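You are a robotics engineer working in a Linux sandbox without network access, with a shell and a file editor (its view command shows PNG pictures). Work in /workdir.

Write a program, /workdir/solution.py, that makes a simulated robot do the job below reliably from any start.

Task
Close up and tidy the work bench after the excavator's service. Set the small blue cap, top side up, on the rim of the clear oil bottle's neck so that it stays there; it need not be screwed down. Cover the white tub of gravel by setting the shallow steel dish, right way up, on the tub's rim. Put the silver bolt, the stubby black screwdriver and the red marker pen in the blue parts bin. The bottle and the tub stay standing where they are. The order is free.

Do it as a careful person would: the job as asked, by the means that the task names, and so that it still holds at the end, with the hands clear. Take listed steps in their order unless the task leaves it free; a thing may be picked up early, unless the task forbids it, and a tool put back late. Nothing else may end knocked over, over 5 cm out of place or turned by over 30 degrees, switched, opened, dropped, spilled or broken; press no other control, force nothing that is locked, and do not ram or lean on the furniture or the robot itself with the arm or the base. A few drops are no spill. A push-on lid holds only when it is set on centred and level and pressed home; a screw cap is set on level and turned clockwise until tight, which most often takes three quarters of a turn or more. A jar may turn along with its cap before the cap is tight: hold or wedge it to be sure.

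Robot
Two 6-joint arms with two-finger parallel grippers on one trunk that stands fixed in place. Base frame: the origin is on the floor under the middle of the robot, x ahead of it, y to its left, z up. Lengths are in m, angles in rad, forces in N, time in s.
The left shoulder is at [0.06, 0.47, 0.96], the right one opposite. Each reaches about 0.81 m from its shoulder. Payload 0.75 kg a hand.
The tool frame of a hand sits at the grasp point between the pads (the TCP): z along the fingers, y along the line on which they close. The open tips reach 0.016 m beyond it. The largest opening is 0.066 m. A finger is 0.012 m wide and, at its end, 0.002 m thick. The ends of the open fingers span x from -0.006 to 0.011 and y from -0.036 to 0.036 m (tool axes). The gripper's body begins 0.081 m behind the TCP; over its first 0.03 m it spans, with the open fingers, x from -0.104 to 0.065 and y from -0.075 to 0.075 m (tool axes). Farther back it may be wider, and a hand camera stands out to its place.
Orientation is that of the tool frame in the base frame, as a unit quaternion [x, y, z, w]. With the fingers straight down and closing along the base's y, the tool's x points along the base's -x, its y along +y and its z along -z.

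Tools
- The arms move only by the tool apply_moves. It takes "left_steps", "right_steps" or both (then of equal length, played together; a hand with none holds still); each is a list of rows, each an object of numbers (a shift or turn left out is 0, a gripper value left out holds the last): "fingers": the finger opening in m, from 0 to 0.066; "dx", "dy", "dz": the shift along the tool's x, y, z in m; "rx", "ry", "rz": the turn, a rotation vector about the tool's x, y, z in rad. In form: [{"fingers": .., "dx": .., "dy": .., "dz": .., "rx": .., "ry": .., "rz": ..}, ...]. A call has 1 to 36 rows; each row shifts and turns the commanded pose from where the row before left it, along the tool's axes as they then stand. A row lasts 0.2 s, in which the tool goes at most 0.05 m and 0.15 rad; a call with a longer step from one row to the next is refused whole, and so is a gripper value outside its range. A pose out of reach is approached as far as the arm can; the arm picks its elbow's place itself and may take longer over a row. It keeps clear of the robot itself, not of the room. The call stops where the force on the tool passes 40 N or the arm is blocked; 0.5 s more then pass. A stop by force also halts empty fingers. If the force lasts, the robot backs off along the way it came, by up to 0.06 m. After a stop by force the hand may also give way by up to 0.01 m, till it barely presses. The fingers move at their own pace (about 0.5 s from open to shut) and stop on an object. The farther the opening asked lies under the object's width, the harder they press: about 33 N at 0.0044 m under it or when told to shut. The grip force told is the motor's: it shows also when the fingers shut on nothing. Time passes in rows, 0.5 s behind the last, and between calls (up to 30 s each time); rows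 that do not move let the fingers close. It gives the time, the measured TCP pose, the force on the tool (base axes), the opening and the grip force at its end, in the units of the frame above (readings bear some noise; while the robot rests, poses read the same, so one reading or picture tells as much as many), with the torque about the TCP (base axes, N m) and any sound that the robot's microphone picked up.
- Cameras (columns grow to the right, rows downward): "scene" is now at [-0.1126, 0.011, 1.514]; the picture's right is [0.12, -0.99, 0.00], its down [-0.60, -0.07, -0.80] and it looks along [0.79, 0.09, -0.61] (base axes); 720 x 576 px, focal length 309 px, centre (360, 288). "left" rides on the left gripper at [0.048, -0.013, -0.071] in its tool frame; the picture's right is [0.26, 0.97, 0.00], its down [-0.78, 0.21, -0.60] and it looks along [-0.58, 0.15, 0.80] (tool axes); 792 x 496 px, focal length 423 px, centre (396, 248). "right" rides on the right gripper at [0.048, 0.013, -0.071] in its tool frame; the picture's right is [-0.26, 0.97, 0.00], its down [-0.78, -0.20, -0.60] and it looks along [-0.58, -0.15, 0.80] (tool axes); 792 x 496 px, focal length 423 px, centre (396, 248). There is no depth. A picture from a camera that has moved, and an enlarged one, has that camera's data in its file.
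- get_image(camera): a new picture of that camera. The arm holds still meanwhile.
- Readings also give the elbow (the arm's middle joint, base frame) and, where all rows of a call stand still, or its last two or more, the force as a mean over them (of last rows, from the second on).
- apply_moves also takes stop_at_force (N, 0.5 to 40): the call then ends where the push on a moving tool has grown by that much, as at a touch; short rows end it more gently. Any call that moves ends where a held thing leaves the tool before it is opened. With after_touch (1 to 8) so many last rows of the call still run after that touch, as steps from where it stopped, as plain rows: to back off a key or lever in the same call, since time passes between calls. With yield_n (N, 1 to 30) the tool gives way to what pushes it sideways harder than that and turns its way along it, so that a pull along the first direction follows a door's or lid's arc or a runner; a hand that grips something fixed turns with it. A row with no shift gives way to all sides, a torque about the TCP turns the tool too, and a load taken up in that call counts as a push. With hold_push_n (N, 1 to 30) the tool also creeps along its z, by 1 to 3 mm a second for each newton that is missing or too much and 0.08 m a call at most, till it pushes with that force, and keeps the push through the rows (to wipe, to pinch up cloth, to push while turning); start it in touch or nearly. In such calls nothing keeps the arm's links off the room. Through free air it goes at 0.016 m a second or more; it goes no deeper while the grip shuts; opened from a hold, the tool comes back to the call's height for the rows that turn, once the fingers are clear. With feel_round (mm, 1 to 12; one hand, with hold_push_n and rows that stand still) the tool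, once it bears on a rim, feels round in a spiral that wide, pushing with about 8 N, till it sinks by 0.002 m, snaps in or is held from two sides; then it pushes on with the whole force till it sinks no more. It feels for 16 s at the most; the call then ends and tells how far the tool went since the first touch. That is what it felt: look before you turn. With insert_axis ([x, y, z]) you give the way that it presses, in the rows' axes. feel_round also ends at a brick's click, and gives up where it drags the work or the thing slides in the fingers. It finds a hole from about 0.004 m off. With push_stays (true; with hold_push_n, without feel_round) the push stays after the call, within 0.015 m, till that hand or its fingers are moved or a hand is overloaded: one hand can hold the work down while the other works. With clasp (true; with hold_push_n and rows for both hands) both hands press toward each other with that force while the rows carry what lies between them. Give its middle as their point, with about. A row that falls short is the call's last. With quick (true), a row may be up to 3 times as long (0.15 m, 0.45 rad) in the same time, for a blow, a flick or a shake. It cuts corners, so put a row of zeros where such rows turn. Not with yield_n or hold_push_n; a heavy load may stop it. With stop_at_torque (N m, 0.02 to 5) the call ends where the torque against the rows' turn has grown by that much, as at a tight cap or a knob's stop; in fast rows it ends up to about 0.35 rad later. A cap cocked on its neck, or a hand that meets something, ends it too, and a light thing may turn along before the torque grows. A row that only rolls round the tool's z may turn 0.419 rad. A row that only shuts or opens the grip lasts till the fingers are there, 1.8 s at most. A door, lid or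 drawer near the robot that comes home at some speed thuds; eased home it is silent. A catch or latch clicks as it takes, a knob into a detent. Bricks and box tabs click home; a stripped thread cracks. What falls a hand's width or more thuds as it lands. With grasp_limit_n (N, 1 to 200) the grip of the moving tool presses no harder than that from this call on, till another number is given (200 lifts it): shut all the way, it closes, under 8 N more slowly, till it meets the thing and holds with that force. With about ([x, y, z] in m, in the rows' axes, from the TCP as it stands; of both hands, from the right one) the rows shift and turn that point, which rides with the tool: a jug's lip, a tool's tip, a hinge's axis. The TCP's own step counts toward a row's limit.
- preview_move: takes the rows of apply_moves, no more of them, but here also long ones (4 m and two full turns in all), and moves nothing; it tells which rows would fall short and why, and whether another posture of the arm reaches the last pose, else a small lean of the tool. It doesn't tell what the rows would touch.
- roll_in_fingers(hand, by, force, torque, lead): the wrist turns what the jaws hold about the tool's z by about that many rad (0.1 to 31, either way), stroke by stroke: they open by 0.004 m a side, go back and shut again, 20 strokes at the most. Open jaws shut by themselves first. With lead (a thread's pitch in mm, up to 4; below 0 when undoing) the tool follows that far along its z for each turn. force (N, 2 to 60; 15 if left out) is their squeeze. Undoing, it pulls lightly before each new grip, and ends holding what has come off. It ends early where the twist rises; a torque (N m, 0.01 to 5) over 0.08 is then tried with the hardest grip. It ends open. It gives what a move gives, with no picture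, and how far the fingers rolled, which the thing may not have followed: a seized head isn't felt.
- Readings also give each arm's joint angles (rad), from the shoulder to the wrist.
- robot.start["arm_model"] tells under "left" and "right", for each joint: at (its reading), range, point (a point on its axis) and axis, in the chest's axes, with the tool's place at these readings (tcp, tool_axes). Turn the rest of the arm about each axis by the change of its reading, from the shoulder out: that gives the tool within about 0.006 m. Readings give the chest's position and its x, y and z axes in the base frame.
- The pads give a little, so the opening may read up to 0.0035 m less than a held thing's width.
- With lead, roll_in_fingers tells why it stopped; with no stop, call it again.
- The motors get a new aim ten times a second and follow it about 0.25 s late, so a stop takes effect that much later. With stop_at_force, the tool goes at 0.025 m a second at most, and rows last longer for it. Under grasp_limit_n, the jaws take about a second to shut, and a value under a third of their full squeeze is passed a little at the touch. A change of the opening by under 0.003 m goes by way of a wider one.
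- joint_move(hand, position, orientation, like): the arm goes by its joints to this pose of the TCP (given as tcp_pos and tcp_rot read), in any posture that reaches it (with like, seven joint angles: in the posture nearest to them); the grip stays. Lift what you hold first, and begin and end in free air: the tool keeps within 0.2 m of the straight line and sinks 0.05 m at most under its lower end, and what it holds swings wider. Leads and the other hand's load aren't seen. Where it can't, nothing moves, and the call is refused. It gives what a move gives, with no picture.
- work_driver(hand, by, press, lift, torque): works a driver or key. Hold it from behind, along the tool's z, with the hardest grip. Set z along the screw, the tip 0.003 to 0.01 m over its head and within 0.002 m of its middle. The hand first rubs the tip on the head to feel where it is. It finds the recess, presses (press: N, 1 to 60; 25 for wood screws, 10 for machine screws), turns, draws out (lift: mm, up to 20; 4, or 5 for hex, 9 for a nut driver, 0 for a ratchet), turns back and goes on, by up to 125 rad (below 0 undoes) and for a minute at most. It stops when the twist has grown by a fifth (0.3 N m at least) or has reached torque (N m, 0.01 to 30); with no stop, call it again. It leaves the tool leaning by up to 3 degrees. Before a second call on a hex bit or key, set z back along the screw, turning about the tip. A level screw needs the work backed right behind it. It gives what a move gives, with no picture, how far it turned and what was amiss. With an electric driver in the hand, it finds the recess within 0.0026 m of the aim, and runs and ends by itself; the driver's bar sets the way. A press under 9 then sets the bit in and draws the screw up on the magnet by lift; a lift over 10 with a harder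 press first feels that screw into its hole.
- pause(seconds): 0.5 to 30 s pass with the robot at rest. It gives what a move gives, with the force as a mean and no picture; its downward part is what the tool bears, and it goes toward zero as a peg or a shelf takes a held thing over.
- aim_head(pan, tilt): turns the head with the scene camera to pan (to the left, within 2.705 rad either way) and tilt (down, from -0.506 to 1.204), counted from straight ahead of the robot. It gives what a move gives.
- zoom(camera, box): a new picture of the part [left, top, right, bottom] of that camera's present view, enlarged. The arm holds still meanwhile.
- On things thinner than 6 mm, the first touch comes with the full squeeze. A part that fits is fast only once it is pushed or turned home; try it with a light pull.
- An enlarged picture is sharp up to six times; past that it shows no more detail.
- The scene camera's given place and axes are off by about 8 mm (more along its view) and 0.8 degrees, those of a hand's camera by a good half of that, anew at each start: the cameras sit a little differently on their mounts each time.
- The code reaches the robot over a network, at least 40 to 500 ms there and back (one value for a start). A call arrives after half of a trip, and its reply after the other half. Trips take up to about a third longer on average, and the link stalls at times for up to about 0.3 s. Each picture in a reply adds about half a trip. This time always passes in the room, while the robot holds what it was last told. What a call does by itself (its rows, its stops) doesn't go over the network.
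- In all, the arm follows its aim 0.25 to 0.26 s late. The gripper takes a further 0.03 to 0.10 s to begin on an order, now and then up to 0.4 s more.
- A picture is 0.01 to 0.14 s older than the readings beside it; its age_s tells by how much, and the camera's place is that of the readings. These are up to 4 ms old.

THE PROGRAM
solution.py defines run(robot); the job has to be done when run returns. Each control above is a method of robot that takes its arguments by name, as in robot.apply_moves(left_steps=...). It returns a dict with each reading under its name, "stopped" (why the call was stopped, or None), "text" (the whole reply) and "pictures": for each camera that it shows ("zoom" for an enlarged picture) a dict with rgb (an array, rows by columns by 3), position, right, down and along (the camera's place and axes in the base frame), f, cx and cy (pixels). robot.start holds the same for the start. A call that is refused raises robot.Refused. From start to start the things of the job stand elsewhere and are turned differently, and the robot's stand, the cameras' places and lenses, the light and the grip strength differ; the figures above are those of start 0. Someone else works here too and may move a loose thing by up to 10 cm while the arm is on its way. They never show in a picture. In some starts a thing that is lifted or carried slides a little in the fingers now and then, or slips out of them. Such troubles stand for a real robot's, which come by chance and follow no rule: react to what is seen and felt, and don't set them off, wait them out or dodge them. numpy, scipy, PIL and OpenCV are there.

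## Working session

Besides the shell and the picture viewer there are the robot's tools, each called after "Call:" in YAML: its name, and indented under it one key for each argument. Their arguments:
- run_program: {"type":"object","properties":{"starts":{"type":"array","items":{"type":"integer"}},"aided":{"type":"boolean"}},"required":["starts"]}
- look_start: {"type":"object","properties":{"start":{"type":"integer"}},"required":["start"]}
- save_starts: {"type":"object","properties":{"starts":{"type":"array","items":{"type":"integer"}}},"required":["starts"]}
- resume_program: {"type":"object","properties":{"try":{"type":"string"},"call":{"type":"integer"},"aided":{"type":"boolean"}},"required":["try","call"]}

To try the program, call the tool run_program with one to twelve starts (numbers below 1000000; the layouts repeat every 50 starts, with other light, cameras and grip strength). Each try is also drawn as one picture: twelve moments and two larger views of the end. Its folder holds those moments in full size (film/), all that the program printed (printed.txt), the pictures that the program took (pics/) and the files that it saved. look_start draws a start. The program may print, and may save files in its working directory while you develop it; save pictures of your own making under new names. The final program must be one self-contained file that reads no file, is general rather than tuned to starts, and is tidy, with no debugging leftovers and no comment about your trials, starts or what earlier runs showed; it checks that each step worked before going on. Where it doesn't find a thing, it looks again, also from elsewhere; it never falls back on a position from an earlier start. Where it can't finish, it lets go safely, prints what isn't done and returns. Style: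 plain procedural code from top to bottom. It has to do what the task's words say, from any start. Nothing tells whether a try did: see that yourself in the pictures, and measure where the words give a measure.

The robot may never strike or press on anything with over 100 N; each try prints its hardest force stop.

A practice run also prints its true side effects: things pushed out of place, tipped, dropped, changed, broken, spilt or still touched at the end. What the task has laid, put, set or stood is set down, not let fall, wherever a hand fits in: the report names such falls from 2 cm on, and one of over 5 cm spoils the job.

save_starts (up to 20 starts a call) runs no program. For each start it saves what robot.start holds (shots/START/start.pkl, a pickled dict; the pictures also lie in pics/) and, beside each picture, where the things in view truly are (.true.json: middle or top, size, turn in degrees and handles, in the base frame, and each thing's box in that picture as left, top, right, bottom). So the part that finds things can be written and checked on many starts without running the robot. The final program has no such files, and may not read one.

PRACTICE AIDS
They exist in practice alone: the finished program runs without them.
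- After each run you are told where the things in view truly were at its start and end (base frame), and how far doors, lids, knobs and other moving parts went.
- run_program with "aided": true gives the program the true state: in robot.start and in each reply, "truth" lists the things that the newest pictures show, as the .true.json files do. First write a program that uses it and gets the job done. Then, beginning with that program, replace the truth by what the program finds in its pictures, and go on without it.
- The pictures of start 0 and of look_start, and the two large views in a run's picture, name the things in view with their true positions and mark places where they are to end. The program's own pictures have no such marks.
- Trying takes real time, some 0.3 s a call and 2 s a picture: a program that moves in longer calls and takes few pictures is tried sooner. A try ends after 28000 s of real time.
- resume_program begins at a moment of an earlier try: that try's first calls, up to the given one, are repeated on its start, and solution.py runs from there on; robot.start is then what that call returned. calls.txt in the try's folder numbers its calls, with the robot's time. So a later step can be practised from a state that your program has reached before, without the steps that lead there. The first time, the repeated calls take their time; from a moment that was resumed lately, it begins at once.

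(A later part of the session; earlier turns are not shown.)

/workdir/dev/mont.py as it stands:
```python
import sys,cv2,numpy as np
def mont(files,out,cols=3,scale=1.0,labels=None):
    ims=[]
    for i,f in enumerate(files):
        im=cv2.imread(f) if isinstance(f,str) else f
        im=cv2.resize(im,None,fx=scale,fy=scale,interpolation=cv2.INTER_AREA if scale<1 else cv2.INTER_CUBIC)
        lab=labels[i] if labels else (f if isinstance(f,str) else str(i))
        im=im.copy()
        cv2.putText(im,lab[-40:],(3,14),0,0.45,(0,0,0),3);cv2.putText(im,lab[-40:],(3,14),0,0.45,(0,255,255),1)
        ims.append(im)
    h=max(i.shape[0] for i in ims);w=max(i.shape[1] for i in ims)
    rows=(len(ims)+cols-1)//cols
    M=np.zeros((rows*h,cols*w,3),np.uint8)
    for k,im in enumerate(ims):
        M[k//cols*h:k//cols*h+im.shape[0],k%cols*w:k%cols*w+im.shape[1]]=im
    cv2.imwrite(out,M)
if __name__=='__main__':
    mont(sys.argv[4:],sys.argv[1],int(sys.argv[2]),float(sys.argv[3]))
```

View /workdir/view/m.png

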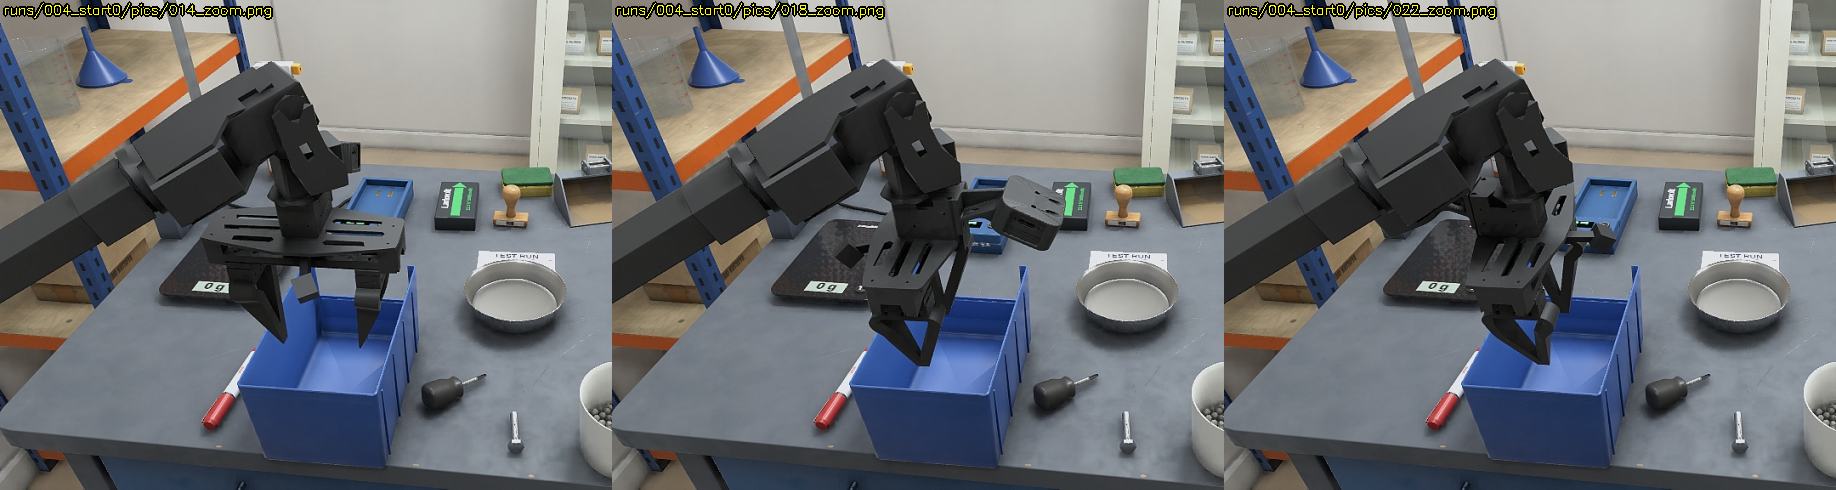

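View /workdir/view/m2.png

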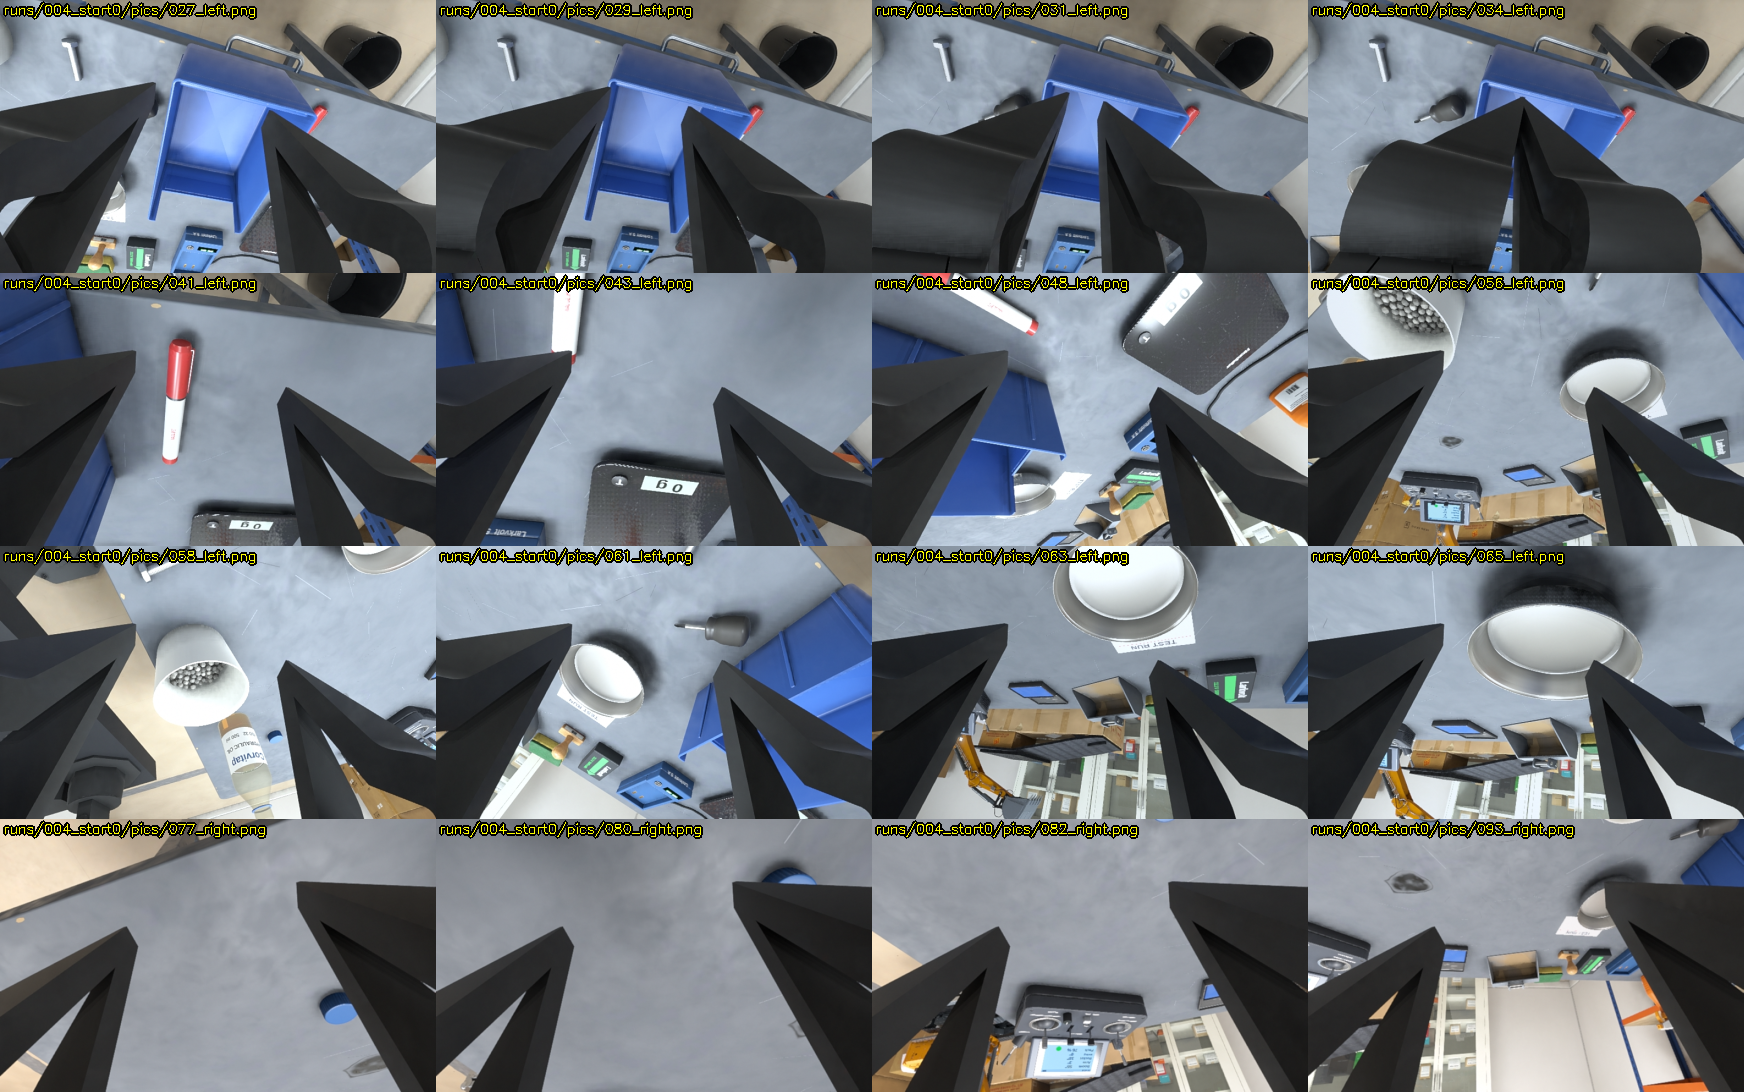

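```bash
cd /workdir; cat > /tmp/a.py <<'E'
import pickle,numpy as np
from scipy.spatial.transform import Rotation as Rot
np.set_printoptions(suppress=True,linewidth=200)
L=pickle.load(open('runs/004_start0/log_e2.pkl','rb'))
C={h:[np.array(L[0][2][h+'_tcp_pos']),Rot.from_quat(L[0][2][h+'_tcp_rot']).as_matrix()] for h in('left','right')}
for name,kw,e,last in L:
    if name=='apply_moves':
        h='left' if 'left_steps' in kw else 'right'
        p,R=C[h]
        for r in kw[h+'_steps']:
            p=p+R@np.array([r.get(k,0) for k in('dx','dy','dz')]); R=R@Rot.from_rotvec([r.get(k,0) for k in('rx','ry','rz')]).as_matrix()
        C[h]=[p,R]
        pm=np.array(e[h+'_tcp_pos']);Rm=Rot.from_quat(e[h+'_tcp_rot']).as_matrix()
        print(h[0],e['time'],len(kw[h+'_steps']),np.round(pm,3),np.round((pm-p)*1000,1),np.round(np.degrees(Rot.from_matrix(Rm@R.T).as_rotvec()),1),e[h+'_ft_force'],np.round(e[h+'_joint angles'],2))
E
python3 /tmp/a.py
```

```text
l 7.2 8 [0.3   0.202 1.148] [ 0.5  1.5 -1.8] [0.5 0.  0. ] [-10.9, 12.7, -14.0] [ 0.84  0.06  0.    1.2  -0.    1.89  0.84]
l 8.4 2 [0.3   0.201 1.149] [ 0.6  2.1 -2.5] [ 0.8 -0.1  0. ] [-9.4, 12.4, -13.2] [ 0.85  0.06  0.    1.2  -0.    1.89  0.84]
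l 12.7 13 [0.299 0.198 1.151] [-0.6  0.1 -1.6] [0.6 0.1 0.3] [-5.4, 6.5, -5.6] [ 0.85  0.06  0.    1.19  0.    1.89 -0.72]
l 19.3 24 [0.301 0.198 1.151] [ 0.6 -1.4 -0.6] [ 0.5 -0.3  0. ] [1.4, -0.1, 1.3] [ 0.85  0.06  0.    1.19 -0.    1.89  2.41]
l 23.7 13 [0.301 0.199 1.15 ] [ 1.3 -2.2 -0.1] [ 0.6 -0.3  0.3] [4.7, -6.2, 8.9] [0.84 0.06 0.   1.19 0.   1.89 0.85]
l 25.5 4 [0.301 0.199 1.15 ] [ 1.2 -2.2 -0.3] [ 0.7 -0.2 -0. ] [1.9, -1.1, 1.3] [0.84 0.06 0.   1.19 0.   1.89 0.84]
l 27.8 4 [0.3   0.199 1.15 ] [ 1.1 -2.1 -0.5] [ 0.7 -0.2 -0. ] [1.3, -1.4, 0.9] [0.84 0.06 0.   1.19 0.   1.89 0.84]
l 30.1 4 [0.3   0.199 1.149] [ 1.1 -2.4 -1.3] [ 0.7 -0.2 -0. ] [5.8, -7.6, 10.3] [0.84 0.06 0.   1.19 0.   1.89 0.84]
l 32.4 4 [0.3   0.199 1.149] [ 1.  -2.3 -1.6] [ 0.7 -0.  -0. ] [4.0, -5.0, 6.8] [0.84 0.06 0.   1.2  0.   1.89 0.84]
l 34.8 4 [0.3   0.2   1.149] [ 0.4 -1.7 -1.7] [ 0.8  0.1 -0. ] [-2.6, 3.8, -4.2] [0.84 0.06 0.   1.2  0.   1.89 0.84]
l 37.5 7 [0.363 0.42  1.096] [ 3.1 -1.  -3. ] [0.3 0.8 0.1] [14.1, -3.3, 9.6] [ 0.16 -0.16  0.    1.63  0.01  1.68 -0.01]
l 39.6 4 [0.361 0.422 1.006] [2.6 1.2 3.3] [0.1 0.1 0.1] [6.2, 0.5, 6.8] [ 0.16 -0.17  0.    1.94  0.    1.36 -0.01]
l 41.9 5 [0.477 0.449 0.998] [-0.7  0.2  0.9] [ 0.   0.2 -0.4] [-17.9, 0.0, -6.4] [ 0.05  0.21  0.    1.51  0.    1.43 -0.01]
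l 44.0 4 [0.482 0.45  1.087] [  1.4   0.6 -12.4] [ 0.   2.4 -0.3] [-1.6, -0.5, -7.0] [0.04 0.04 0.   1.46 0.   1.38 0.  ]
l 47.3 10 [0.482 0.45  1.1  ] [  3.6   0.3 -11.8] [0.1 2.  0.3] [3.2, 0.7, -6.9] [ 0.05  0.01  0.    1.45 -0.01  1.37 -1.19]
l 52.4 19 [0.48  0.449 1.104] [ 3.7 -0.6 -7.7] [ 0.3  1.3 -0.4] [8.4, -1.3, -1.0] [0.05 0.01 0.   1.45 0.   1.38 1.19]
l 56.5 14 [0.447 0.203 1.158] [-0.3  2.6 -0.5] [0.5 0.2 0.4] [-16.6, 12.0, -15.9] [ 0.61  0.24  0.    0.96 -0.02  1.63  0.02]
l 58.8 5 [0.423 0.058 1.12 ] [ 3.4  0.5 -1.5] [0.9 0.1 0.4] [5.6, -6.4, 8.2] [ 0.85  0.67  0.    0.36 -0.    1.82 -0.  ]
l 62.1 10 [0.422 0.056 1.102] [  4.9  -3.7 -19.1] [2.  1.2 0.4] [23.5, -26.0, 16.0] [ 0.85  0.62  0.    0.52  0.    1.73 -1.2 ]
l 67.2 19 [0.419 0.061 1.124] [  4.2  -3.4 -14.4] [ 1.9  0.7 -0.1] [17.9, -18.3, 14.2] [ 0.85  0.61  0.    0.47 -0.    1.76  1.19]
l 70.2 9 [0.547 0.082 1.09 ] [ 0.4 -0.1 -5.1] [0.9 0.5 0. ] [-6.4, 4.2, -0.9] [0.67 0.83 0.   0.23 0.01 1.56 0.  ]
l 72.1 3 [0.555 0.078 1.01 ] [  4.5  -1.  -25.7] [1.8 1.9 0.2] [28.6, -22.5, 7.8] [0.67 0.72 0.   0.71 0.   1.24 0.  ]
l 74.1 6 [0.496 0.016 1.077] [ 54.4  61.5 -49. ] [1.1 1.1 7.4] [-7.6, 8.5, -3.0] [ 0.81  0.84  0.    0.26 -0.01  1.52  0.  ]
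l 76.6 6 [0.352 0.095 1.139] [ 45.5  36.8 -55.3] [1.9 1.1 7.5] [16.8, -19.8, 12.5] [ 0.91  0.36  0.    0.82 -0.01  1.78  0.  ]
l 80.1 11 [0.3   0.478 1.163] [ -3.1  40.6 -39. ] [0.4 0.9 7.1] [11.7, -0.7, 9.8] [-0.05 -0.34  0.    1.57  0.03  1.91 -0.05]
r 82.1 4 [ 0.359 -0.48   1.105] [-1.6  0.4  4.3] [-0.  -0.8  0.3] [1.7, 1.0, 8.0] [-0.03 -0.2   0.    1.64  0.    1.68 -0.  ]
r 84.2 4 [ 0.36  -0.48   1.002] [0.1 0.6 6.6] [ 0.1 -1.   0.3] [1.9, -0.3, 7.2] [-0.03 -0.18  0.    1.96  0.    1.35  0.  ]
r 86.5 5 [ 0.498 -0.483  0.993] [-2.3 -1.8  1.7] [ 0.1  0.2 -0.3] [-18.2, 1.2, -6.0] [-0.03  0.3   0.    1.4   0.    1.47  0.  ]
r 88.5 4 [ 0.503 -0.479  1.082] [  1.5  -0.9 -16.1] [ 0.1  2.6 -0. ] [1.5, -1.7, -6.7] [-0.02  0.11  0.    1.38 -0.    1.39  0.  ]
r 91.8 10 [ 0.501 -0.479  1.1  ] [  3.1  -0.1 -15.5] [-0.1  2.1  0.3] [4.6, -0.5, -4.2] [-0.02  0.08  0.    1.37  0.    1.39  1.2 ]
r 96.9 19 [ 0.5   -0.48   1.104] [  2.9  -0.  -11.3] [0.2 1.5 0.3] [-4.7, 0.8, -10.4] [-0.02  0.07  0.    1.36  0.    1.39 -1.2 ]
r 100.2 10 [ 0.449 -0.45   1.199] [  4.5  -0.8 -10.8] [-0.3  1.6 -0.1] [-2.5, -1.6, -11.0] [ 0.06  0.    0.    1.12 -0.01  1.73  0.  ]
r 102.9 7 [ 0.413 -0.252  1.209] [-1.8 -3.  -2.3] [-0.6  0.3 -0.3] [-10.1, -7.6, -11.0] [ 0.56  0.02  0.    1.09 -0.02  1.61  0.01]
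r 105.4 6 [ 0.42  -0.057  1.199] [-0.7 -0.5 -5. ] [-0.9  0.1 -0.4] [-17.0, -20.4, -20.0] [ 0.86  0.43  0.    0.59 -0.01  1.52  0.  ]
r 107.4 4 [ 0.499 -0.057  1.127] [-2.1  0.8  2.1] [-0.5 -0.2  0.1] [2.2, 1.9, 7.9] [ 0.75  0.56  0.    0.65  0.    1.33 -0.  ]
r 109.7 4 [ 0.426 -0.054  1.175] [  3.8   7.7 -23.1] [-2.5  1.3  0. ] [-0.6, -1.9, -10.2] [ 0.85  0.45  0.    0.63 -0.    1.5   0.  ]
r 113.2 11 [ 0.3   -0.408  1.205] [ 4.6  0.2 -0.2] [-0.2 -0.2 -0.2] [10.4, 3.7, 11.3] [ 0.22 -0.4   0.    1.49  0.05  1.82 -0.04]
```

```bash
cd /workdir; cat > dev/kin.py <<'E'
import numpy as np
from scipy.spatial.transform import Rotation as Rot
SH={'left':np.array([0.06,0.47,0.96]),'right':np.array([0.06,-0.47,0.96])}
SG={'left':np.array([-1,1,1,-1,1,-1.]),'right':np.ones(6)}
L1,L2,L3,BEND=0.30594,0.3,0.2,0.19740
LO=np.array([-3.054,-1.815,0.035,-3.054,-1.8326,-3.054]);HI=np.array([3.054,1.2217,3.107,3.054,2.199,3.054])
def rx(a):c,s=np.cos(a),np.sin(a);return np.array([[1,0,0],[0,c,-s],[0,s,c]])
def ry(a):c,s=np.cos(a),np.sin(a);return np.array([[c,0,s],[0,1,0],[-s,0,c]])
def rz(a):c,s=np.cos(a),np.sin(a);return np.array([[c,-s,0],[s,c,0],[0,0,1]])
def q6(a): return np.array(a)[[0,1,3,4,5,6]]
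def fk(h,q,full=False):
    q=q*SG[h]
    R=rz(q[0])@ry(q[1]); e=SH[h]+R@[0.06,0,0.3]
    R=R@ry(q[2]-np.pi/2); w=e+R@[L2,0,0]
    R=R@rx(q[3])@ry(q[4])@rx(-q[5])@ry(np.pi/2)
    return (w+R[:,2]*L3,R,e,w) if full else (w+R[:,2]*L3,R)
def ik(h,p,R):
    w=p-R[:,2]*L3-SH[h]; a=np.arctan2(w[1],w[0]); r=np.hypot(w[0],w[1]); d=np.hypot(r,w[2])
    c=(d*d-L1*L1-L2*L2)/(2*L1*L2)
    if abs(c)>1: return None
    b=np.arccos(c); up=np.arctan2(w[2],r)+np.arctan2(L2*np.sin(b),L1+L2*np.cos(b))
    q2=np.pi/2-BEND-up; q3=b+BEND
    M=(rz(a)@ry(q2+q3-np.pi/2)).T@R@ry(-np.pi/2)
    q5=np.arccos(M[0,0]); q4=np.arctan2(M[1,0],-M[2,0]); q7=np.arctan2(M[0,1],M[0,2])
    return np.array([a,q2,q3,q4,q5,-q7])*SG[h]
E
cat > /tmp/a.py <<'E'
import pickle,sys
sys.path.insert(0,'dev')
from kin import *
np.set_printoptions(suppress=True,linewidth=200)
L=pickle.load(open('runs/004_start0/log_e2.pkl','rb'))
C={h:[np.array(L[0][2][h+'_tcp_pos']),Rot.from_quat(L[0][2][h+'_tcp_rot']).as_matrix()] for h in('left','right')}
pq={h:q6(L[0][2][h+'_joint angles']) for h in C}
for name,kw,e,last in L:
    if name=='apply_moves':
        h='left' if 'left_steps' in kw else 'right'
        p,R=C[h]
        for r in kw[h+'_steps']:
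            p=p+R@np.array([r.get(k,0) for k in('dx','dy','dz')]); R=R@Rot.from_rotvec([r.get(k,0) for k in('rx','ry','rz')]).as_matrix()
        C[h]=[p,R]
        pm=np.array(e[h+'_tcp_pos']);Rm=Rot.from_quat(e[h+'_tcp_rot']).as_matrix()
        qm=q6(e[h+'_joint angles']); pf,Rf=fk(h,qm)
        qc=ik(h,p,R); qi=ik(h,pm,Rm)
        print(h[0],np.round((pf-pm)*1000,1),round(np.degrees(Rot.from_matrix(Rf@Rm.T).magnitude()),1),'ik-q',np.round((qi-qm)*1000).astype(int),'dq',np.round((qm-pq[h])*1000).astype(int),'lag',None if qc is None else np.round((qi-qc)*1000).astype(int))
        pq[h]=qm
E
python3 /tmp/a.py
```

```text
l [ 0.4 -0.4 -0.3] 96.4 ik-q [    0    -2     2    -1     0 -1683] dq [ 841  391 -383   -3  -13  839] lag [-1 -1  7 -6 -1  3]
l [ 0.2 -0.5 -0.5] 96.8 ik-q [    0    -1     0    -1     1 -1689] dq [ 3  0 -3  0  0  4] lag [  1  -1  10 -11   0   3]
l [ 0.2 -0.4 -0.5] 82.1 ik-q [  -1   -3    2    1   -2 1433] dq [    2     5   -12    10     6 -1562] lag [ 4  3  2 -5  4 -7]
l [ 0.7 -0.2 -0. ] 83.9 ik-q [    1    -2     3     0    -1 -4821] dq [  -2    0   -2  -10   -6 3127] lag [  6   7  -7 -10   3  -3]
l [-0.2 -0.3 -0.1] 97.6 ik-q [    0    -1     1    -1    -1 -1702] dq [   -1     0     2     5     6 -1558] lag [  7  12 -15 -11   7 -10]
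l [-0.1 -0.2 -0.2] 96.8 ik-q [    0     1    -2    -1     2 -1690] dq [ 0  0  1  0  0 -7] lag [  7  14 -17 -11  10  -4]
l [-0.  -0.3 -0. ] 96.8 ik-q [    0     0     0    -1     1 -1690] dq [0 0 0 0 0 0] lag [  7  13 -15 -11   9  -4]
l [-0.1  0.  -0.3] 96.8 ik-q [    1     0    -1    -1     0 -1690] dq [ 0  0  4  0 -2  0] lag [  8  13 -12 -11   6  -5]
l [-0.1 -0.5 -0.6] 96.9 ik-q [    0     0    -2    -2     2 -1690] dq [ 0  0  2  2 -2  0] lag [  7  13 -11  -9   7  -4]
l [-0.  -0.5 -0.5] 96.9 ik-q [    0    -1     0    -1     1 -1690] dq [0 0 0 0 4 0] lag [ 7 12 -9 -9  9 -4]
l [ 0.2  0.  -0.2] 0.8 ik-q [ 0 -1  0  1  1 13] dq [-688 -223  438    8 -213 -852] lag [  4  19 -10  -3   5  -4]
l [ 0.3  0.2 -0.4] 0.8 ik-q [ 2 -2  0 -1  1 13] dq [   0   -7  307   -8 -323    0] lag [ -4   7 -19  -2  14   2]
l [ 0.2 -0.4  0.1] 0.7 ik-q [-1  0  1  0  0 13] dq [-106  378 -435    0   70    0] lag [ 0  0 -3  0  7  7]
l [ 0.4  0.1 -0.2] 0.1 ik-q [ 0 -2  1  0  0  1] dq [  -6 -171  -47    0  -46    7] lag [-4 29 -1  4 14  9]
l [ 0.5  0.1 -0.7] 136.0 ik-q [   0   -2    1    0    0 2373] dq [    6   -24    -7    -9   -12 -1187] lag [ 0 31 -4 -2  8 -5]
l [ 0.5 -1.   0. ] 136.3 ik-q [   -1    -2     3    -2    -1 -2378] dq [   0   -7   -5    9    7 2376] lag [  2  25 -10  -2   8   6]
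l [-0.2 -0.4  0.5] 1.7 ik-q [ -1   1   0  -1   1 -30] dq [  562   230  -491   -21   255 -1173] lag [-2 -2  3 -6  6 -3]
l [ 0.6 -0.1 -0.5] 0.3 ik-q [ 1 -5  7 -1 -3  5] dq [ 237  437 -598   14  183  -19] lag [ -2  52 -95 -10  56   0]
l [ 0.5 -0.4 -1.1] 137.2 ik-q [   0    0   -5    1    5 2395] dq [    3   -51   159     5   -87 -1194] lag [  1  52 -32  -9  20  -4]
l [-0.  -0.6 -0.6] 136.6 ik-q [    0    -3     4    -1    -2 -2384] dq [  -1  -17  -46   -2   30 2389] lag [  3  48 -41 -13  25   4]Traceback (most recent call last):
  File "/tmp/a.py", line 18, in <module>
    print(h[0],np.round((pf-pm)*1000,1),round(np.degrees(Rot.from_matrix(Rf@Rm.T).magnitude()),1),'ik-q',np.round((qi-qm)*1000).astype(int),'dq',np.round((qm-pq[h])*1000).astype(int),'lag',None if qc is None else np.round((qi-qc)*1000).astype(int))
                                                                                                                   ~~^~~
TypeError: unsupported operand type(s) for -: 'NoneType' and 'float'
```

```bash
cd /workdir; sed -i 's/rx(-q\[5\])/rx(q[5])/; s/q5,-q7\]/q5,q7]/' dev/kin.py; cat > /tmp/o.py <<'E'
import pickle,sys,cv2
sys.path.insert(0,'dev')
from kin import *
from mont import mont
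L=pickle.load(open('runs/004_start0/log_e2.pkl','rb'))
pics=[(i,c,p) for i,(n,kw,e,l) in enumerate(L) for c,p in e['pictures'].items()]
def ortho(p,z=0.9,res=0.001,x0=0.85,y0=0.65,H=550,W=1300):
    Y,X=np.meshgrid(y0-np.arange(W)*res,x0-np.arange(H)*res)
    d=np.stack([X,Y,np.full_like(X,z)],-1)-p['position']
    zz=d@p['along']; u=p['cx']-0.5+p['f']*(d@p['right'])/zz; v=p['cy']-0.5+p['f']*(d@p['down'])/zz
    ok=(zz>0)&(u>0)&(v>0)&(u<p['rgb'].shape[1]-1)&(v<p['rgb'].shape[0]-1)
    return cv2.remap(p['rgb'][...,::-1].copy(),u.astype('f'),v.astype('f'),cv2.INTER_LINEAR)*ok[...,None],ok
M=None
for i,c,p in pics[3:13]:
    o,ok=ortho(p)
    if M is None:M=o
    M[ok]=o[ok]
cv2.imwrite('view/m.png',M)
def hp(o):
    g=cv2.cvtColor(o,cv2.COLOR_BGR2GRAY).astype('f')+5
    g=np.log(g); g=cv2.GaussianBlur(g,(0,0),1.2)-cv2.GaussianBlur(g,(0,0),12)
    return cv2.cvtColor(np.clip(128+g*2500,0,255).astype('u1'),cv2.COLOR_GRAY2BGR)
hands=[p for i,c,p in pics if c=='right']
hl=[p for i,c,p in pics if c=='left']
mont([hp(M),hp(ortho(hands[2])[0]),hp(ortho(hands[7])[0]),hp(ortho(hl[16])[0])],'view/m2.png',2,0.7)
E
python3 /tmp/o.py
```

```text
(no output)
```

View /workdir/view/m.png

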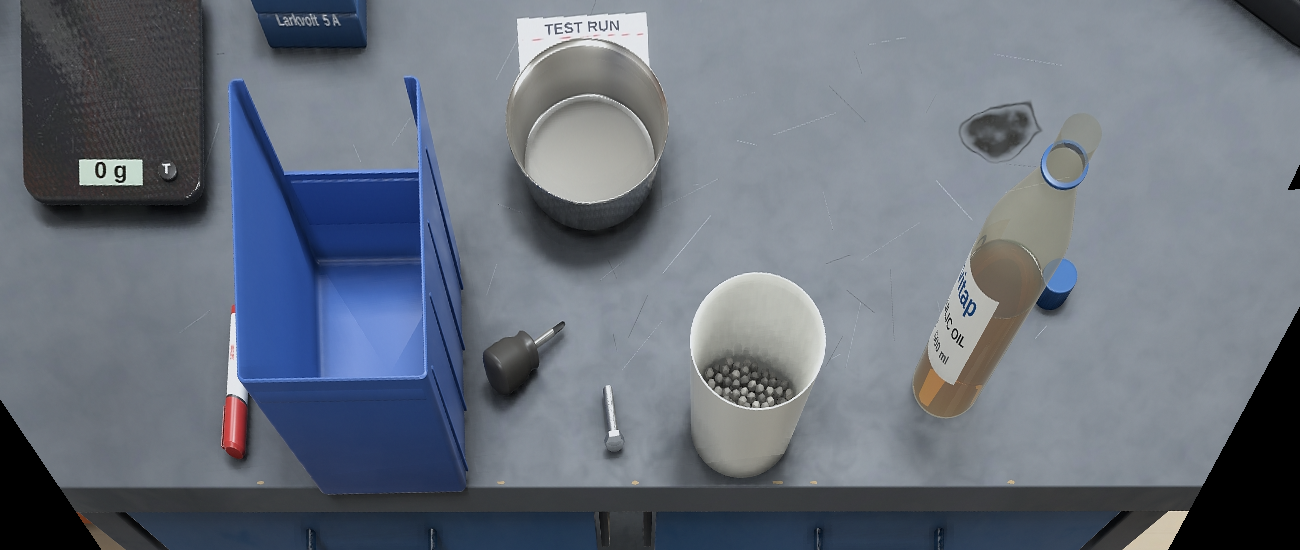

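View /workdir/view/m2.png

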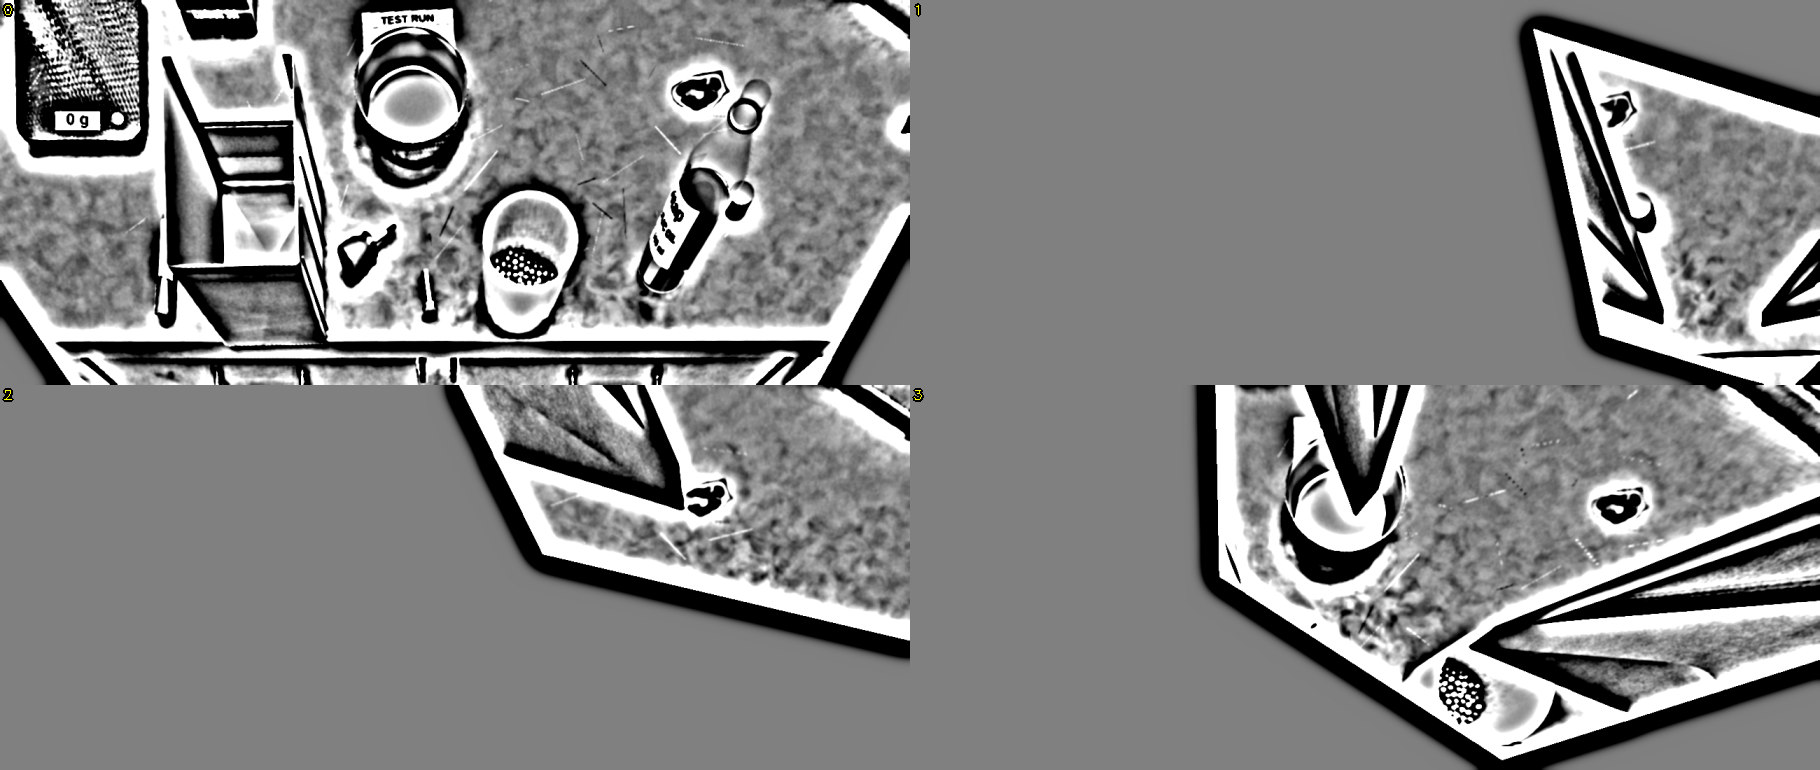

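```bash
cd /workdir; cat > dev/reg.py <<'E'
import numpy as np, cv2
from scipy.spatial.transform import Rotation as Rot
from scipy.optimize import least_squares
TZ=0.9; RES=0.001; X0,Y0,MH,MW=0.90,0.80,700,1600
def cam_of(p): return dict(c=np.array(p['position'],float),R=Rot.from_matrix(np.stack([p['right'],p['down'],p['along']],1)).as_matrix(),f=p['f'],cx=p['cx']-0.5,cy=p['cy']-0.5,rgb=p['rgb'])
def project(cam,X):
    d=(np.asarray(X)-cam['c'])@cam['R']
    return np.stack([cam['cx']+cam['f']*d[...,0]/d[...,2],cam['cy']+cam['f']*d[...,1]/d[...,2]],-1)
def rays(cam,uv):
    uv=np.asarray(uv,float)
    return np.stack([(uv[...,0]-cam['cx'])/cam['f'],(uv[...,1]-cam['cy'])/cam['f'],np.ones(uv.shape[:-1])],-1)@cam['R'].T
def onplane(cam,uv,z):
    d=rays(cam,uv); return cam['c']+d*((z-cam['c'][2])/d[...,2])[...,None]
def cell_xyz(uv): 
    uv=np.asarray(uv,float); return np.stack([X0-uv[...,1]*RES,Y0-uv[...,0]*RES,np.full(uv.shape[:-1],TZ)],-1)
GRID=cell_xyz(np.stack(np.meshgrid(np.arange(MW),np.arange(MH)),-1)).astype('f')
def ortho(cam,img=None,mask=None):
    img=cam['rgb'] if img is None else img
    d=(GRID-cam['c'].astype('f'))@cam['R'].astype('f'); z=np.maximum(d[...,2],1e-3)
    u=(cam['cx']+cam['f']*d[...,0]/z).astype('f'); v=(cam['cy']+cam['f']*d[...,1]/z).astype('f')
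    ok=(u>1)&(v>1)&(u<img.shape[1]-2)&(v<img.shape[0]-2)&(d[...,2]>0.01)
    ok&=np.hypot(GRID[...,0]-cam['c'][0],GRID[...,1]-cam['c'][1])<2.2*(cam['c'][2]-TZ)
    if mask is not None: ok&=cv2.remap(mask.astype('u1'),u,v,cv2.INTER_NEAREST)>0
    return cv2.remap(img,u,v,cv2.INTER_LINEAR),ok
def nblur(a,m,s):
    return cv2.GaussianBlur(a*m,(0,0),s)/np.maximum(cv2.GaussianBlur(m,(0,0),s),1e-3)
def texture(o,ok):
    L=np.log(cv2.GaussianBlur(o.astype('f'),(0,0),1.0)+4); g=L.mean(2)
    c1,c2=L[...,2]-L[...,0],L[...,1]-(L[...,0]+L[...,2])/2
    sel=ok&(g>np.log(60))
    m=[np.median(a[sel]) for a in (g,c1,c2)]
    gx=np.hypot(cv2.Sobel(cv2.GaussianBlur(g,(0,0),1.5),-1,1,0),cv2.Sobel(cv2.GaussianBlur(g,(0,0),1.5),-1,0,1))/8
    t=ok&(abs(g-m[0])<0.35)&(abs(c1-m[1])<0.07)&(abs(c2-m[2])<0.035)&(gx<0.02)
    t=cv2.erode(t.astype('u1'),np.ones((7,7))); t=cv2.morphologyEx(t,cv2.MORPH_OPEN,np.ones((15,15))).astype('f')
    h=nblur(g,t,1.2)-nblur(g,t,5)
    h=(h-nblur(h,t,5))*t
    return (h/np.sqrt(nblur(h*h,t,12)+0.002**2)).astype('f'),t
def matches(tex,t,mtex,mt,reach,half=24,step=20):
    out=[]
    for v in range(half+reach,MH-half-reach,step):
        for u in range(half+reach,MW-half-reach,step):
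            w=t[v-half:v+half+1,u-half:u+half+1]
            if w.mean()<0.7: continue
            a=tex[v-half:v+half+1,u-half:u+half+1]
            s=np.s_[v-half-reach:v+half+reach+1,u-half-reach:u+half+reach+1]
            c=cv2.matchTemplate(mtex[s],a,cv2.TM_CCORR)/np.sqrt((a*a).sum()*np.maximum(cv2.matchTemplate(mtex[s]**2,w,cv2.TM_CCORR),0.4*w.sum()))
            _,best,_,(i,j)=cv2.minMaxLoc(c)
            if 0<i<2*reach and 0<j<2*reach and best>0.35:
                di=(c[j,i-1]-c[j,i+1])/(2*(c[j,i-1]+c[j,i+1]-2*best));dj=(c[j-1,i]-c[j+1,i])/(2*(c[j-1,i]+c[j+1,i]-2*best))
                out.append((u,v,u+i+di-reach,v+j+dj-reach,best))
    return np.array(out).reshape(-1,5)
def moved(cam,x):
    return dict(cam,c=cam['c']+x[:3],R=Rot.from_rotvec(x[3:]).as_matrix()@cam['R'])
def register(cam0,mtex,mt,verbose=False):
    cam=cam0; x=np.zeros(6)
    for reach in (60,12,5,4):
        m=matches(*texture(*ortho(cam)),mtex,mt,reach)
        if len(m)<6: return None
        uv=project(cam,cell_xyz(m[:,:2])); X=cell_xyz(m[:,2:4])
        if reach>20:
            d=m[:,2:4]-m[:,:2]; D=np.linalg.norm(d[:,None]-d,axis=2)<4+0.15*np.linalg.norm(m[:,None,:2]-m[:,:2],axis=2)
            k=D[(D*m[:,4]**2).sum(1).argmax()]; uv,X=uv[k],X[k]
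        def f(x): return np.r_[((onplane(moved(cam0,x),uv,TZ)-X)[:,:2]/0.001).ravel(),x[:3]/0.02,x[3:]/0.1]
        if reach>20: x=least_squares(f,x,loss='soft_l1',x_scale=0.01).x
        s=least_squares(f,x,loss='cauchy',x_scale=0.01); x=s.x; cam=moved(cam0,x)
        r=np.linalg.norm(s.fun[:-6].reshape(-1,2),axis=1)
        if verbose: print(reach,len(m),len(uv),(r<1.5).sum(),np.median(r).round(2),np.median(m[:,4]).round(2))
    k=r<1.5
    return dict(x=x,cam=cam,uv=uv[k],X=X[k],n=k.sum(),N=len(k),rms=np.sqrt((r[k]**2).mean()) if k.any() else 9,ncc=np.median(m[:,4]))
E
cat > /tmp/o.py <<'E'
import pickle,sys,cv2,time
sys.path.insert(0,'dev')
from kin import *
from reg import *
from mont import mont
np.set_printoptions(suppress=True,linewidth=200)
L=pickle.load(open('runs/004_start0/log_e2.pkl','rb'))
pics=[(i,c,p,l) for i,(n,kw,e,l) in enumerate(L) for c,p in e['pictures'].items()]
M=None
for i,c,p,l in pics[3:13]:
    o,ok=ortho(cam_of(p))
    if M is None:M=o;OK=ok
    M[ok]=o[ok];OK=OK|ok
mtex,mt=texture(M,OK)
cv2.imwrite('view/m.png',np.clip(128+mtex*50,0,255)*mt)
out=[]
for i,c,p,l in pics:
    if c in('left','right'):
        t0=time.time()
        cam=cam_of(p); r=register(cam,mtex,mt)
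        if r is None: print(i,c,'none');continue
        tcp=np.array(l[c+'_tcp_pos']); x=r['x']
        dt=Rot.from_rotvec(x[3:]).apply(tcp-cam['c'])+cam['c']+x[:3]-tcp
        print(i,c[0],tcp.round(2),r['n'],r['N'],r['rms'].round(2),r['ncc'].round(2),'dc',(x[:3]*1000).round(1),'dtcp',(dt*1000).round(1),'rot',np.degrees(x[3:]).round(2),np.round(q6(l[c+'_joint angles']),2))
        out.append((i,c,{k:v for k,v in cam.items() if k!='rgb'},l,r['uv'],r['X'],x))
pickle.dump(out,open('/tmp/reg0.pkl','wb'))
E
time python3 /tmp/o.py
```

```text
0 r [ 0.3  -0.47  1.16] 306 338 0.71 0.77 dc [15.5  3.  -7.4] dtcp [17.   3.2 -6.5] rot [ 0.75 -1.4  -0.9 ] [-0.   -0.34  1.58  0.    1.9  -0.  ]
0 l [0.3  0.47 1.16] 69 72 0.74 0.57 dc [4.  4.8 5.1] dtcp [4.2 9.8 6.3] rot [ 1.94 -0.81  3.05] [ 0.   -0.34  1.59 -0.    1.9   0.  ]
14 l [0.3  0.2  1.15] 100 122 0.75 0.72 dc [4.8 1.5 2.9] dtcp [6.1 5.2 4.5] rot [ 1.   -1.65  2.89] [ 0.85  0.06  1.2  -0.    1.89  0.84]
17 left none
20 left none
23 l [0.3  0.2  1.15] 116 129 0.86 0.72 dc [4.7 2.4 3.1] dtcp [6.  5.9 4.7] rot [ 0.93 -1.62  2.82] [0.84 0.06 1.19 0.   1.89 0.84]
25 l [0.3  0.2  1.15] 126 138 0.76 0.73 dc [4.1 2.4 3.1] dtcp [5.5 5.9 4.7] rot [ 0.94 -1.64  2.76] [0.84 0.06 1.19 0.   1.89 0.84]
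27 l [0.3  0.2  1.15] 135 151 0.62 0.75 dc [3.8 2.8 3.4] dtcp [5.2 6.2 5. ] rot [ 0.89 -1.67  2.7 ] [0.84 0.06 1.19 0.   1.89 0.84]
29 l [0.3  0.2  1.15] 168 174 0.66 0.77 dc [4.1 1.3 2.6] dtcp [5.5 4.9 4.3] rot [ 1.02 -1.73  2.82] [0.84 0.06 1.2  0.   1.89 0.84]
31 l [0.3  0.2  1.15] 98 119 0.73 0.72 dc [5.1 1.1 2.8] dtcp [6.4 4.8 4.5] rot [ 1.06 -1.66  2.93] [0.84 0.06 1.2  0.   1.89 0.84]
33 l [0.36 0.42 1.1 ] 68 71 0.82 0.55 dc [5.4 5.9 3.3] dtcp [ 6.6 10.6  4.5] rot [ 1.9  -1.12  2.79] [ 0.16 -0.16  1.63  0.01  1.68 -0.01]
35 l [0.36 0.42 1.01] 39 46 0.69 0.55 dc [6.8 7.8 2.6] dtcp [ 7.8 11.8  3.7] rot [ 1.74 -1.07  2.16] [ 0.16 -0.17  1.94  0.    1.36 -0.01]
37 l [0.48 0.45 1.  ] 39 43 0.77 0.58 dc [8.5 7.3 2.9] dtcp [ 9.2 11.6  4.1] rot [ 2.   -0.89  2.16] [ 0.05  0.21  1.51  0.    1.43 -0.01]
39 l [0.48 0.45 1.09] 50 50 0.31 0.82 dc [6.1 7.8 4.2] dtcp [ 6.6 11.6  5.6] rot [ 0.97 -0.98  2.45] [0.04 0.04 1.46 0.   1.38 0.  ]
41 left none
43 l [0.48 0.45 1.1 ] 30 31 0.62 0.58 dc [8.7 2.5 7.2] dtcp [7.5 4.5 8.2] rot [ 0.61 -0.91  2.58] [0.05 0.01 1.45 0.   1.38 1.19]
45 l [0.45 0.2  1.16] 148 175 0.7 0.77 dc [4.  4.9 5.2] dtcp [6.3 9.  6.1] rot [ 0.75 -1.1   3.06] [ 0.61  0.24  0.96 -0.02  1.63  0.02]
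47 l [0.42 0.06 1.12] 278 285 0.66 0.8 dc [5.7 5.6 3.9] dtcp [8.7 8.9 4.6] rot [ 0.37 -0.98  3.1 ] [ 0.85  0.67  0.36 -0.    1.82 -0.  ]
49 l [0.42 0.06 1.1 ] 183 197 0.48 0.8 dc [10.5  8.6 10. ] dtcp [14.7  9.3  9.5] rot [ 0.52 -0.82  3.  ] [ 0.85  0.62  0.52  0.    1.73 -1.2 ]
51 l [0.42 0.06 1.12] 193 211 0.6 0.82 dc [5.1 0.3 1.6] dtcp [5.6 3.4 2.7] rot [ 0.34 -1.09  2.87] [ 0.85  0.61  0.47 -0.    1.76  1.19]
53 l [0.55 0.08 1.09] 179 195 0.86 0.79 dc [9.3 7.9 3.2] dtcp [11.2 10.9  3.7] rot [ 0.04 -0.44  2.55] [0.67 0.83 0.23 0.01 1.56 0.  ]
55 l [0.55 0.08 1.01] 38 38 0.36 0.83 dc [9.  6.1 1.7] dtcp [10.9  8.9  2.4] rot [ 0.29 -0.67  2.21] [0.67 0.72 0.71 0.   1.24 0.  ]
57 l [0.5  0.02 1.08] 175 181 0.46 0.83 dc [6.4 5.9 3.5] dtcp [8.9 9.1 3.9] rot [ 0.11 -0.52  2.82] [ 0.81  0.84  0.26 -0.01  1.52  0.  ]
59 l [0.35 0.09 1.14] 301 311 0.59 0.77 dc [5.2 5.6 4.6] dtcp [8.5 8.8 5.3] rot [ 0.55 -1.24  3.  ] [ 0.91  0.36  0.82 -0.01  1.78  0.  ]
61 l [0.3  0.48 1.16] 60 68 0.75 0.51 dc [3.8 5.3 4.8] dtcp [ 3.9 10.2  5.8] rot [ 1.86 -0.67  3.06] [-0.05 -0.34  1.57  0.03  1.91 -0.05]
63 r [ 0.36 -0.48  1.1 ] 274 297 0.73 0.79 dc [17.3  2.4 -7.4] dtcp [18.8  2.4 -6.4] rot [ 0.76 -1.42 -0.97] [-0.03 -0.2   1.64  0.    1.68 -0.  ]
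65 r [ 0.36 -0.48  1.  ] 131 132 0.52 0.84 dc [18.1  0.7 -7.8] dtcp [19.5  1.  -6.9] rot [ 0.92 -1.41 -0.98] [-0.03 -0.18  1.96  0.    1.35  0.  ]
67 r [ 0.5  -0.48  0.99] 137 141 0.67 0.78 dc [19.6  0.  -6.7] dtcp [21.   0.3 -5.8] rot [ 0.91 -1.41 -1.04] [-0.03  0.3   1.4   0.    1.47  0.  ]
69 r [ 0.5  -0.48  1.08] 179 189 0.7 0.7 dc [20.3  0.4 -4.8] dtcp [21.5  0.6 -3.4] rot [ 1.12 -1.5  -0.78] [-0.02  0.11  1.38 -0.    1.39  0.  ]
71 r [ 0.5  -0.48  1.1 ] 127 132 0.8 0.68 dc [16.5 -6.8 -0.9] dtcp [18.1 -5.4 -1.3] rot [ 1.45 -1.91 -0.59] [-0.02  0.08  1.37  0.    1.39  1.2 ]
73 r [ 0.5  -0.48  1.1 ] 255 294 0.76 0.62 dc [14.8  5.4 -2.2] dtcp [16.5  4.9 -1.1] rot [ 0.48 -0.96 -1.1 ] [-0.02  0.07  1.36  0.    1.39 -1.2 ]
75 r [ 0.45 -0.45  1.2 ] 251 255 0.66 0.63 dc [16.7  0.  -5.5] dtcp [18.1  0.7 -3.9] rot [ 1.24 -1.61 -0.43] [ 0.06  0.    1.12 -0.01  1.73  0.  ]
77 r [ 0.41 -0.25  1.21] 316 330 0.65 0.71 dc [15.8  5.9 -3.2] dtcp [16.6  6.7 -1.7] rot [ 1.51 -0.74 -0.37] [ 0.56  0.02  1.09 -0.02  1.61  0.01]
79 r [ 0.42 -0.06  1.2 ] 107 127 0.54 0.69 dc [15.4  7.4 -1. ] dtcp [15.6  8.2  0.7] rot [ 1.69 -0.2  -0.08] [ 0.86  0.43  0.59 -0.01  1.52  0.  ]
81 r [ 0.5  -0.06  1.13] 91 103 0.49 0.76 dc [18.2  8.6 -1. ] dtcp [18.6  9.2  0.6] rot [ 1.66 -0.32 -0.23] [ 0.75  0.56  0.65  0.    1.33 -0.  ]
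83 r [ 0.43 -0.05  1.18] 120 137 0.62 0.69 dc [15.8  8.3 -0. ] dtcp [16.   9.   1.5] rot [ 1.61 -0.1  -0.2 ] [ 0.85  0.45  0.63 -0.    1.5   0.  ]
85 r [ 0.3  -0.41  1.21] 369 398 0.61 0.73 dc [14.7  4.8 -5.8] dtcp [15.9  5.2 -4.4] rot [ 1.15 -1.13 -0.65] [ 0.22 -0.4   1.49  0.05  1.82 -0.04][ WARN:0@2.845] global loadsave.cpp:1063 imwrite_ Unsupported depth image for selected encoder is fallbacked to CV_8U.

real	2m32.390s
user	2m31.285s
sys	0m1.768s
```

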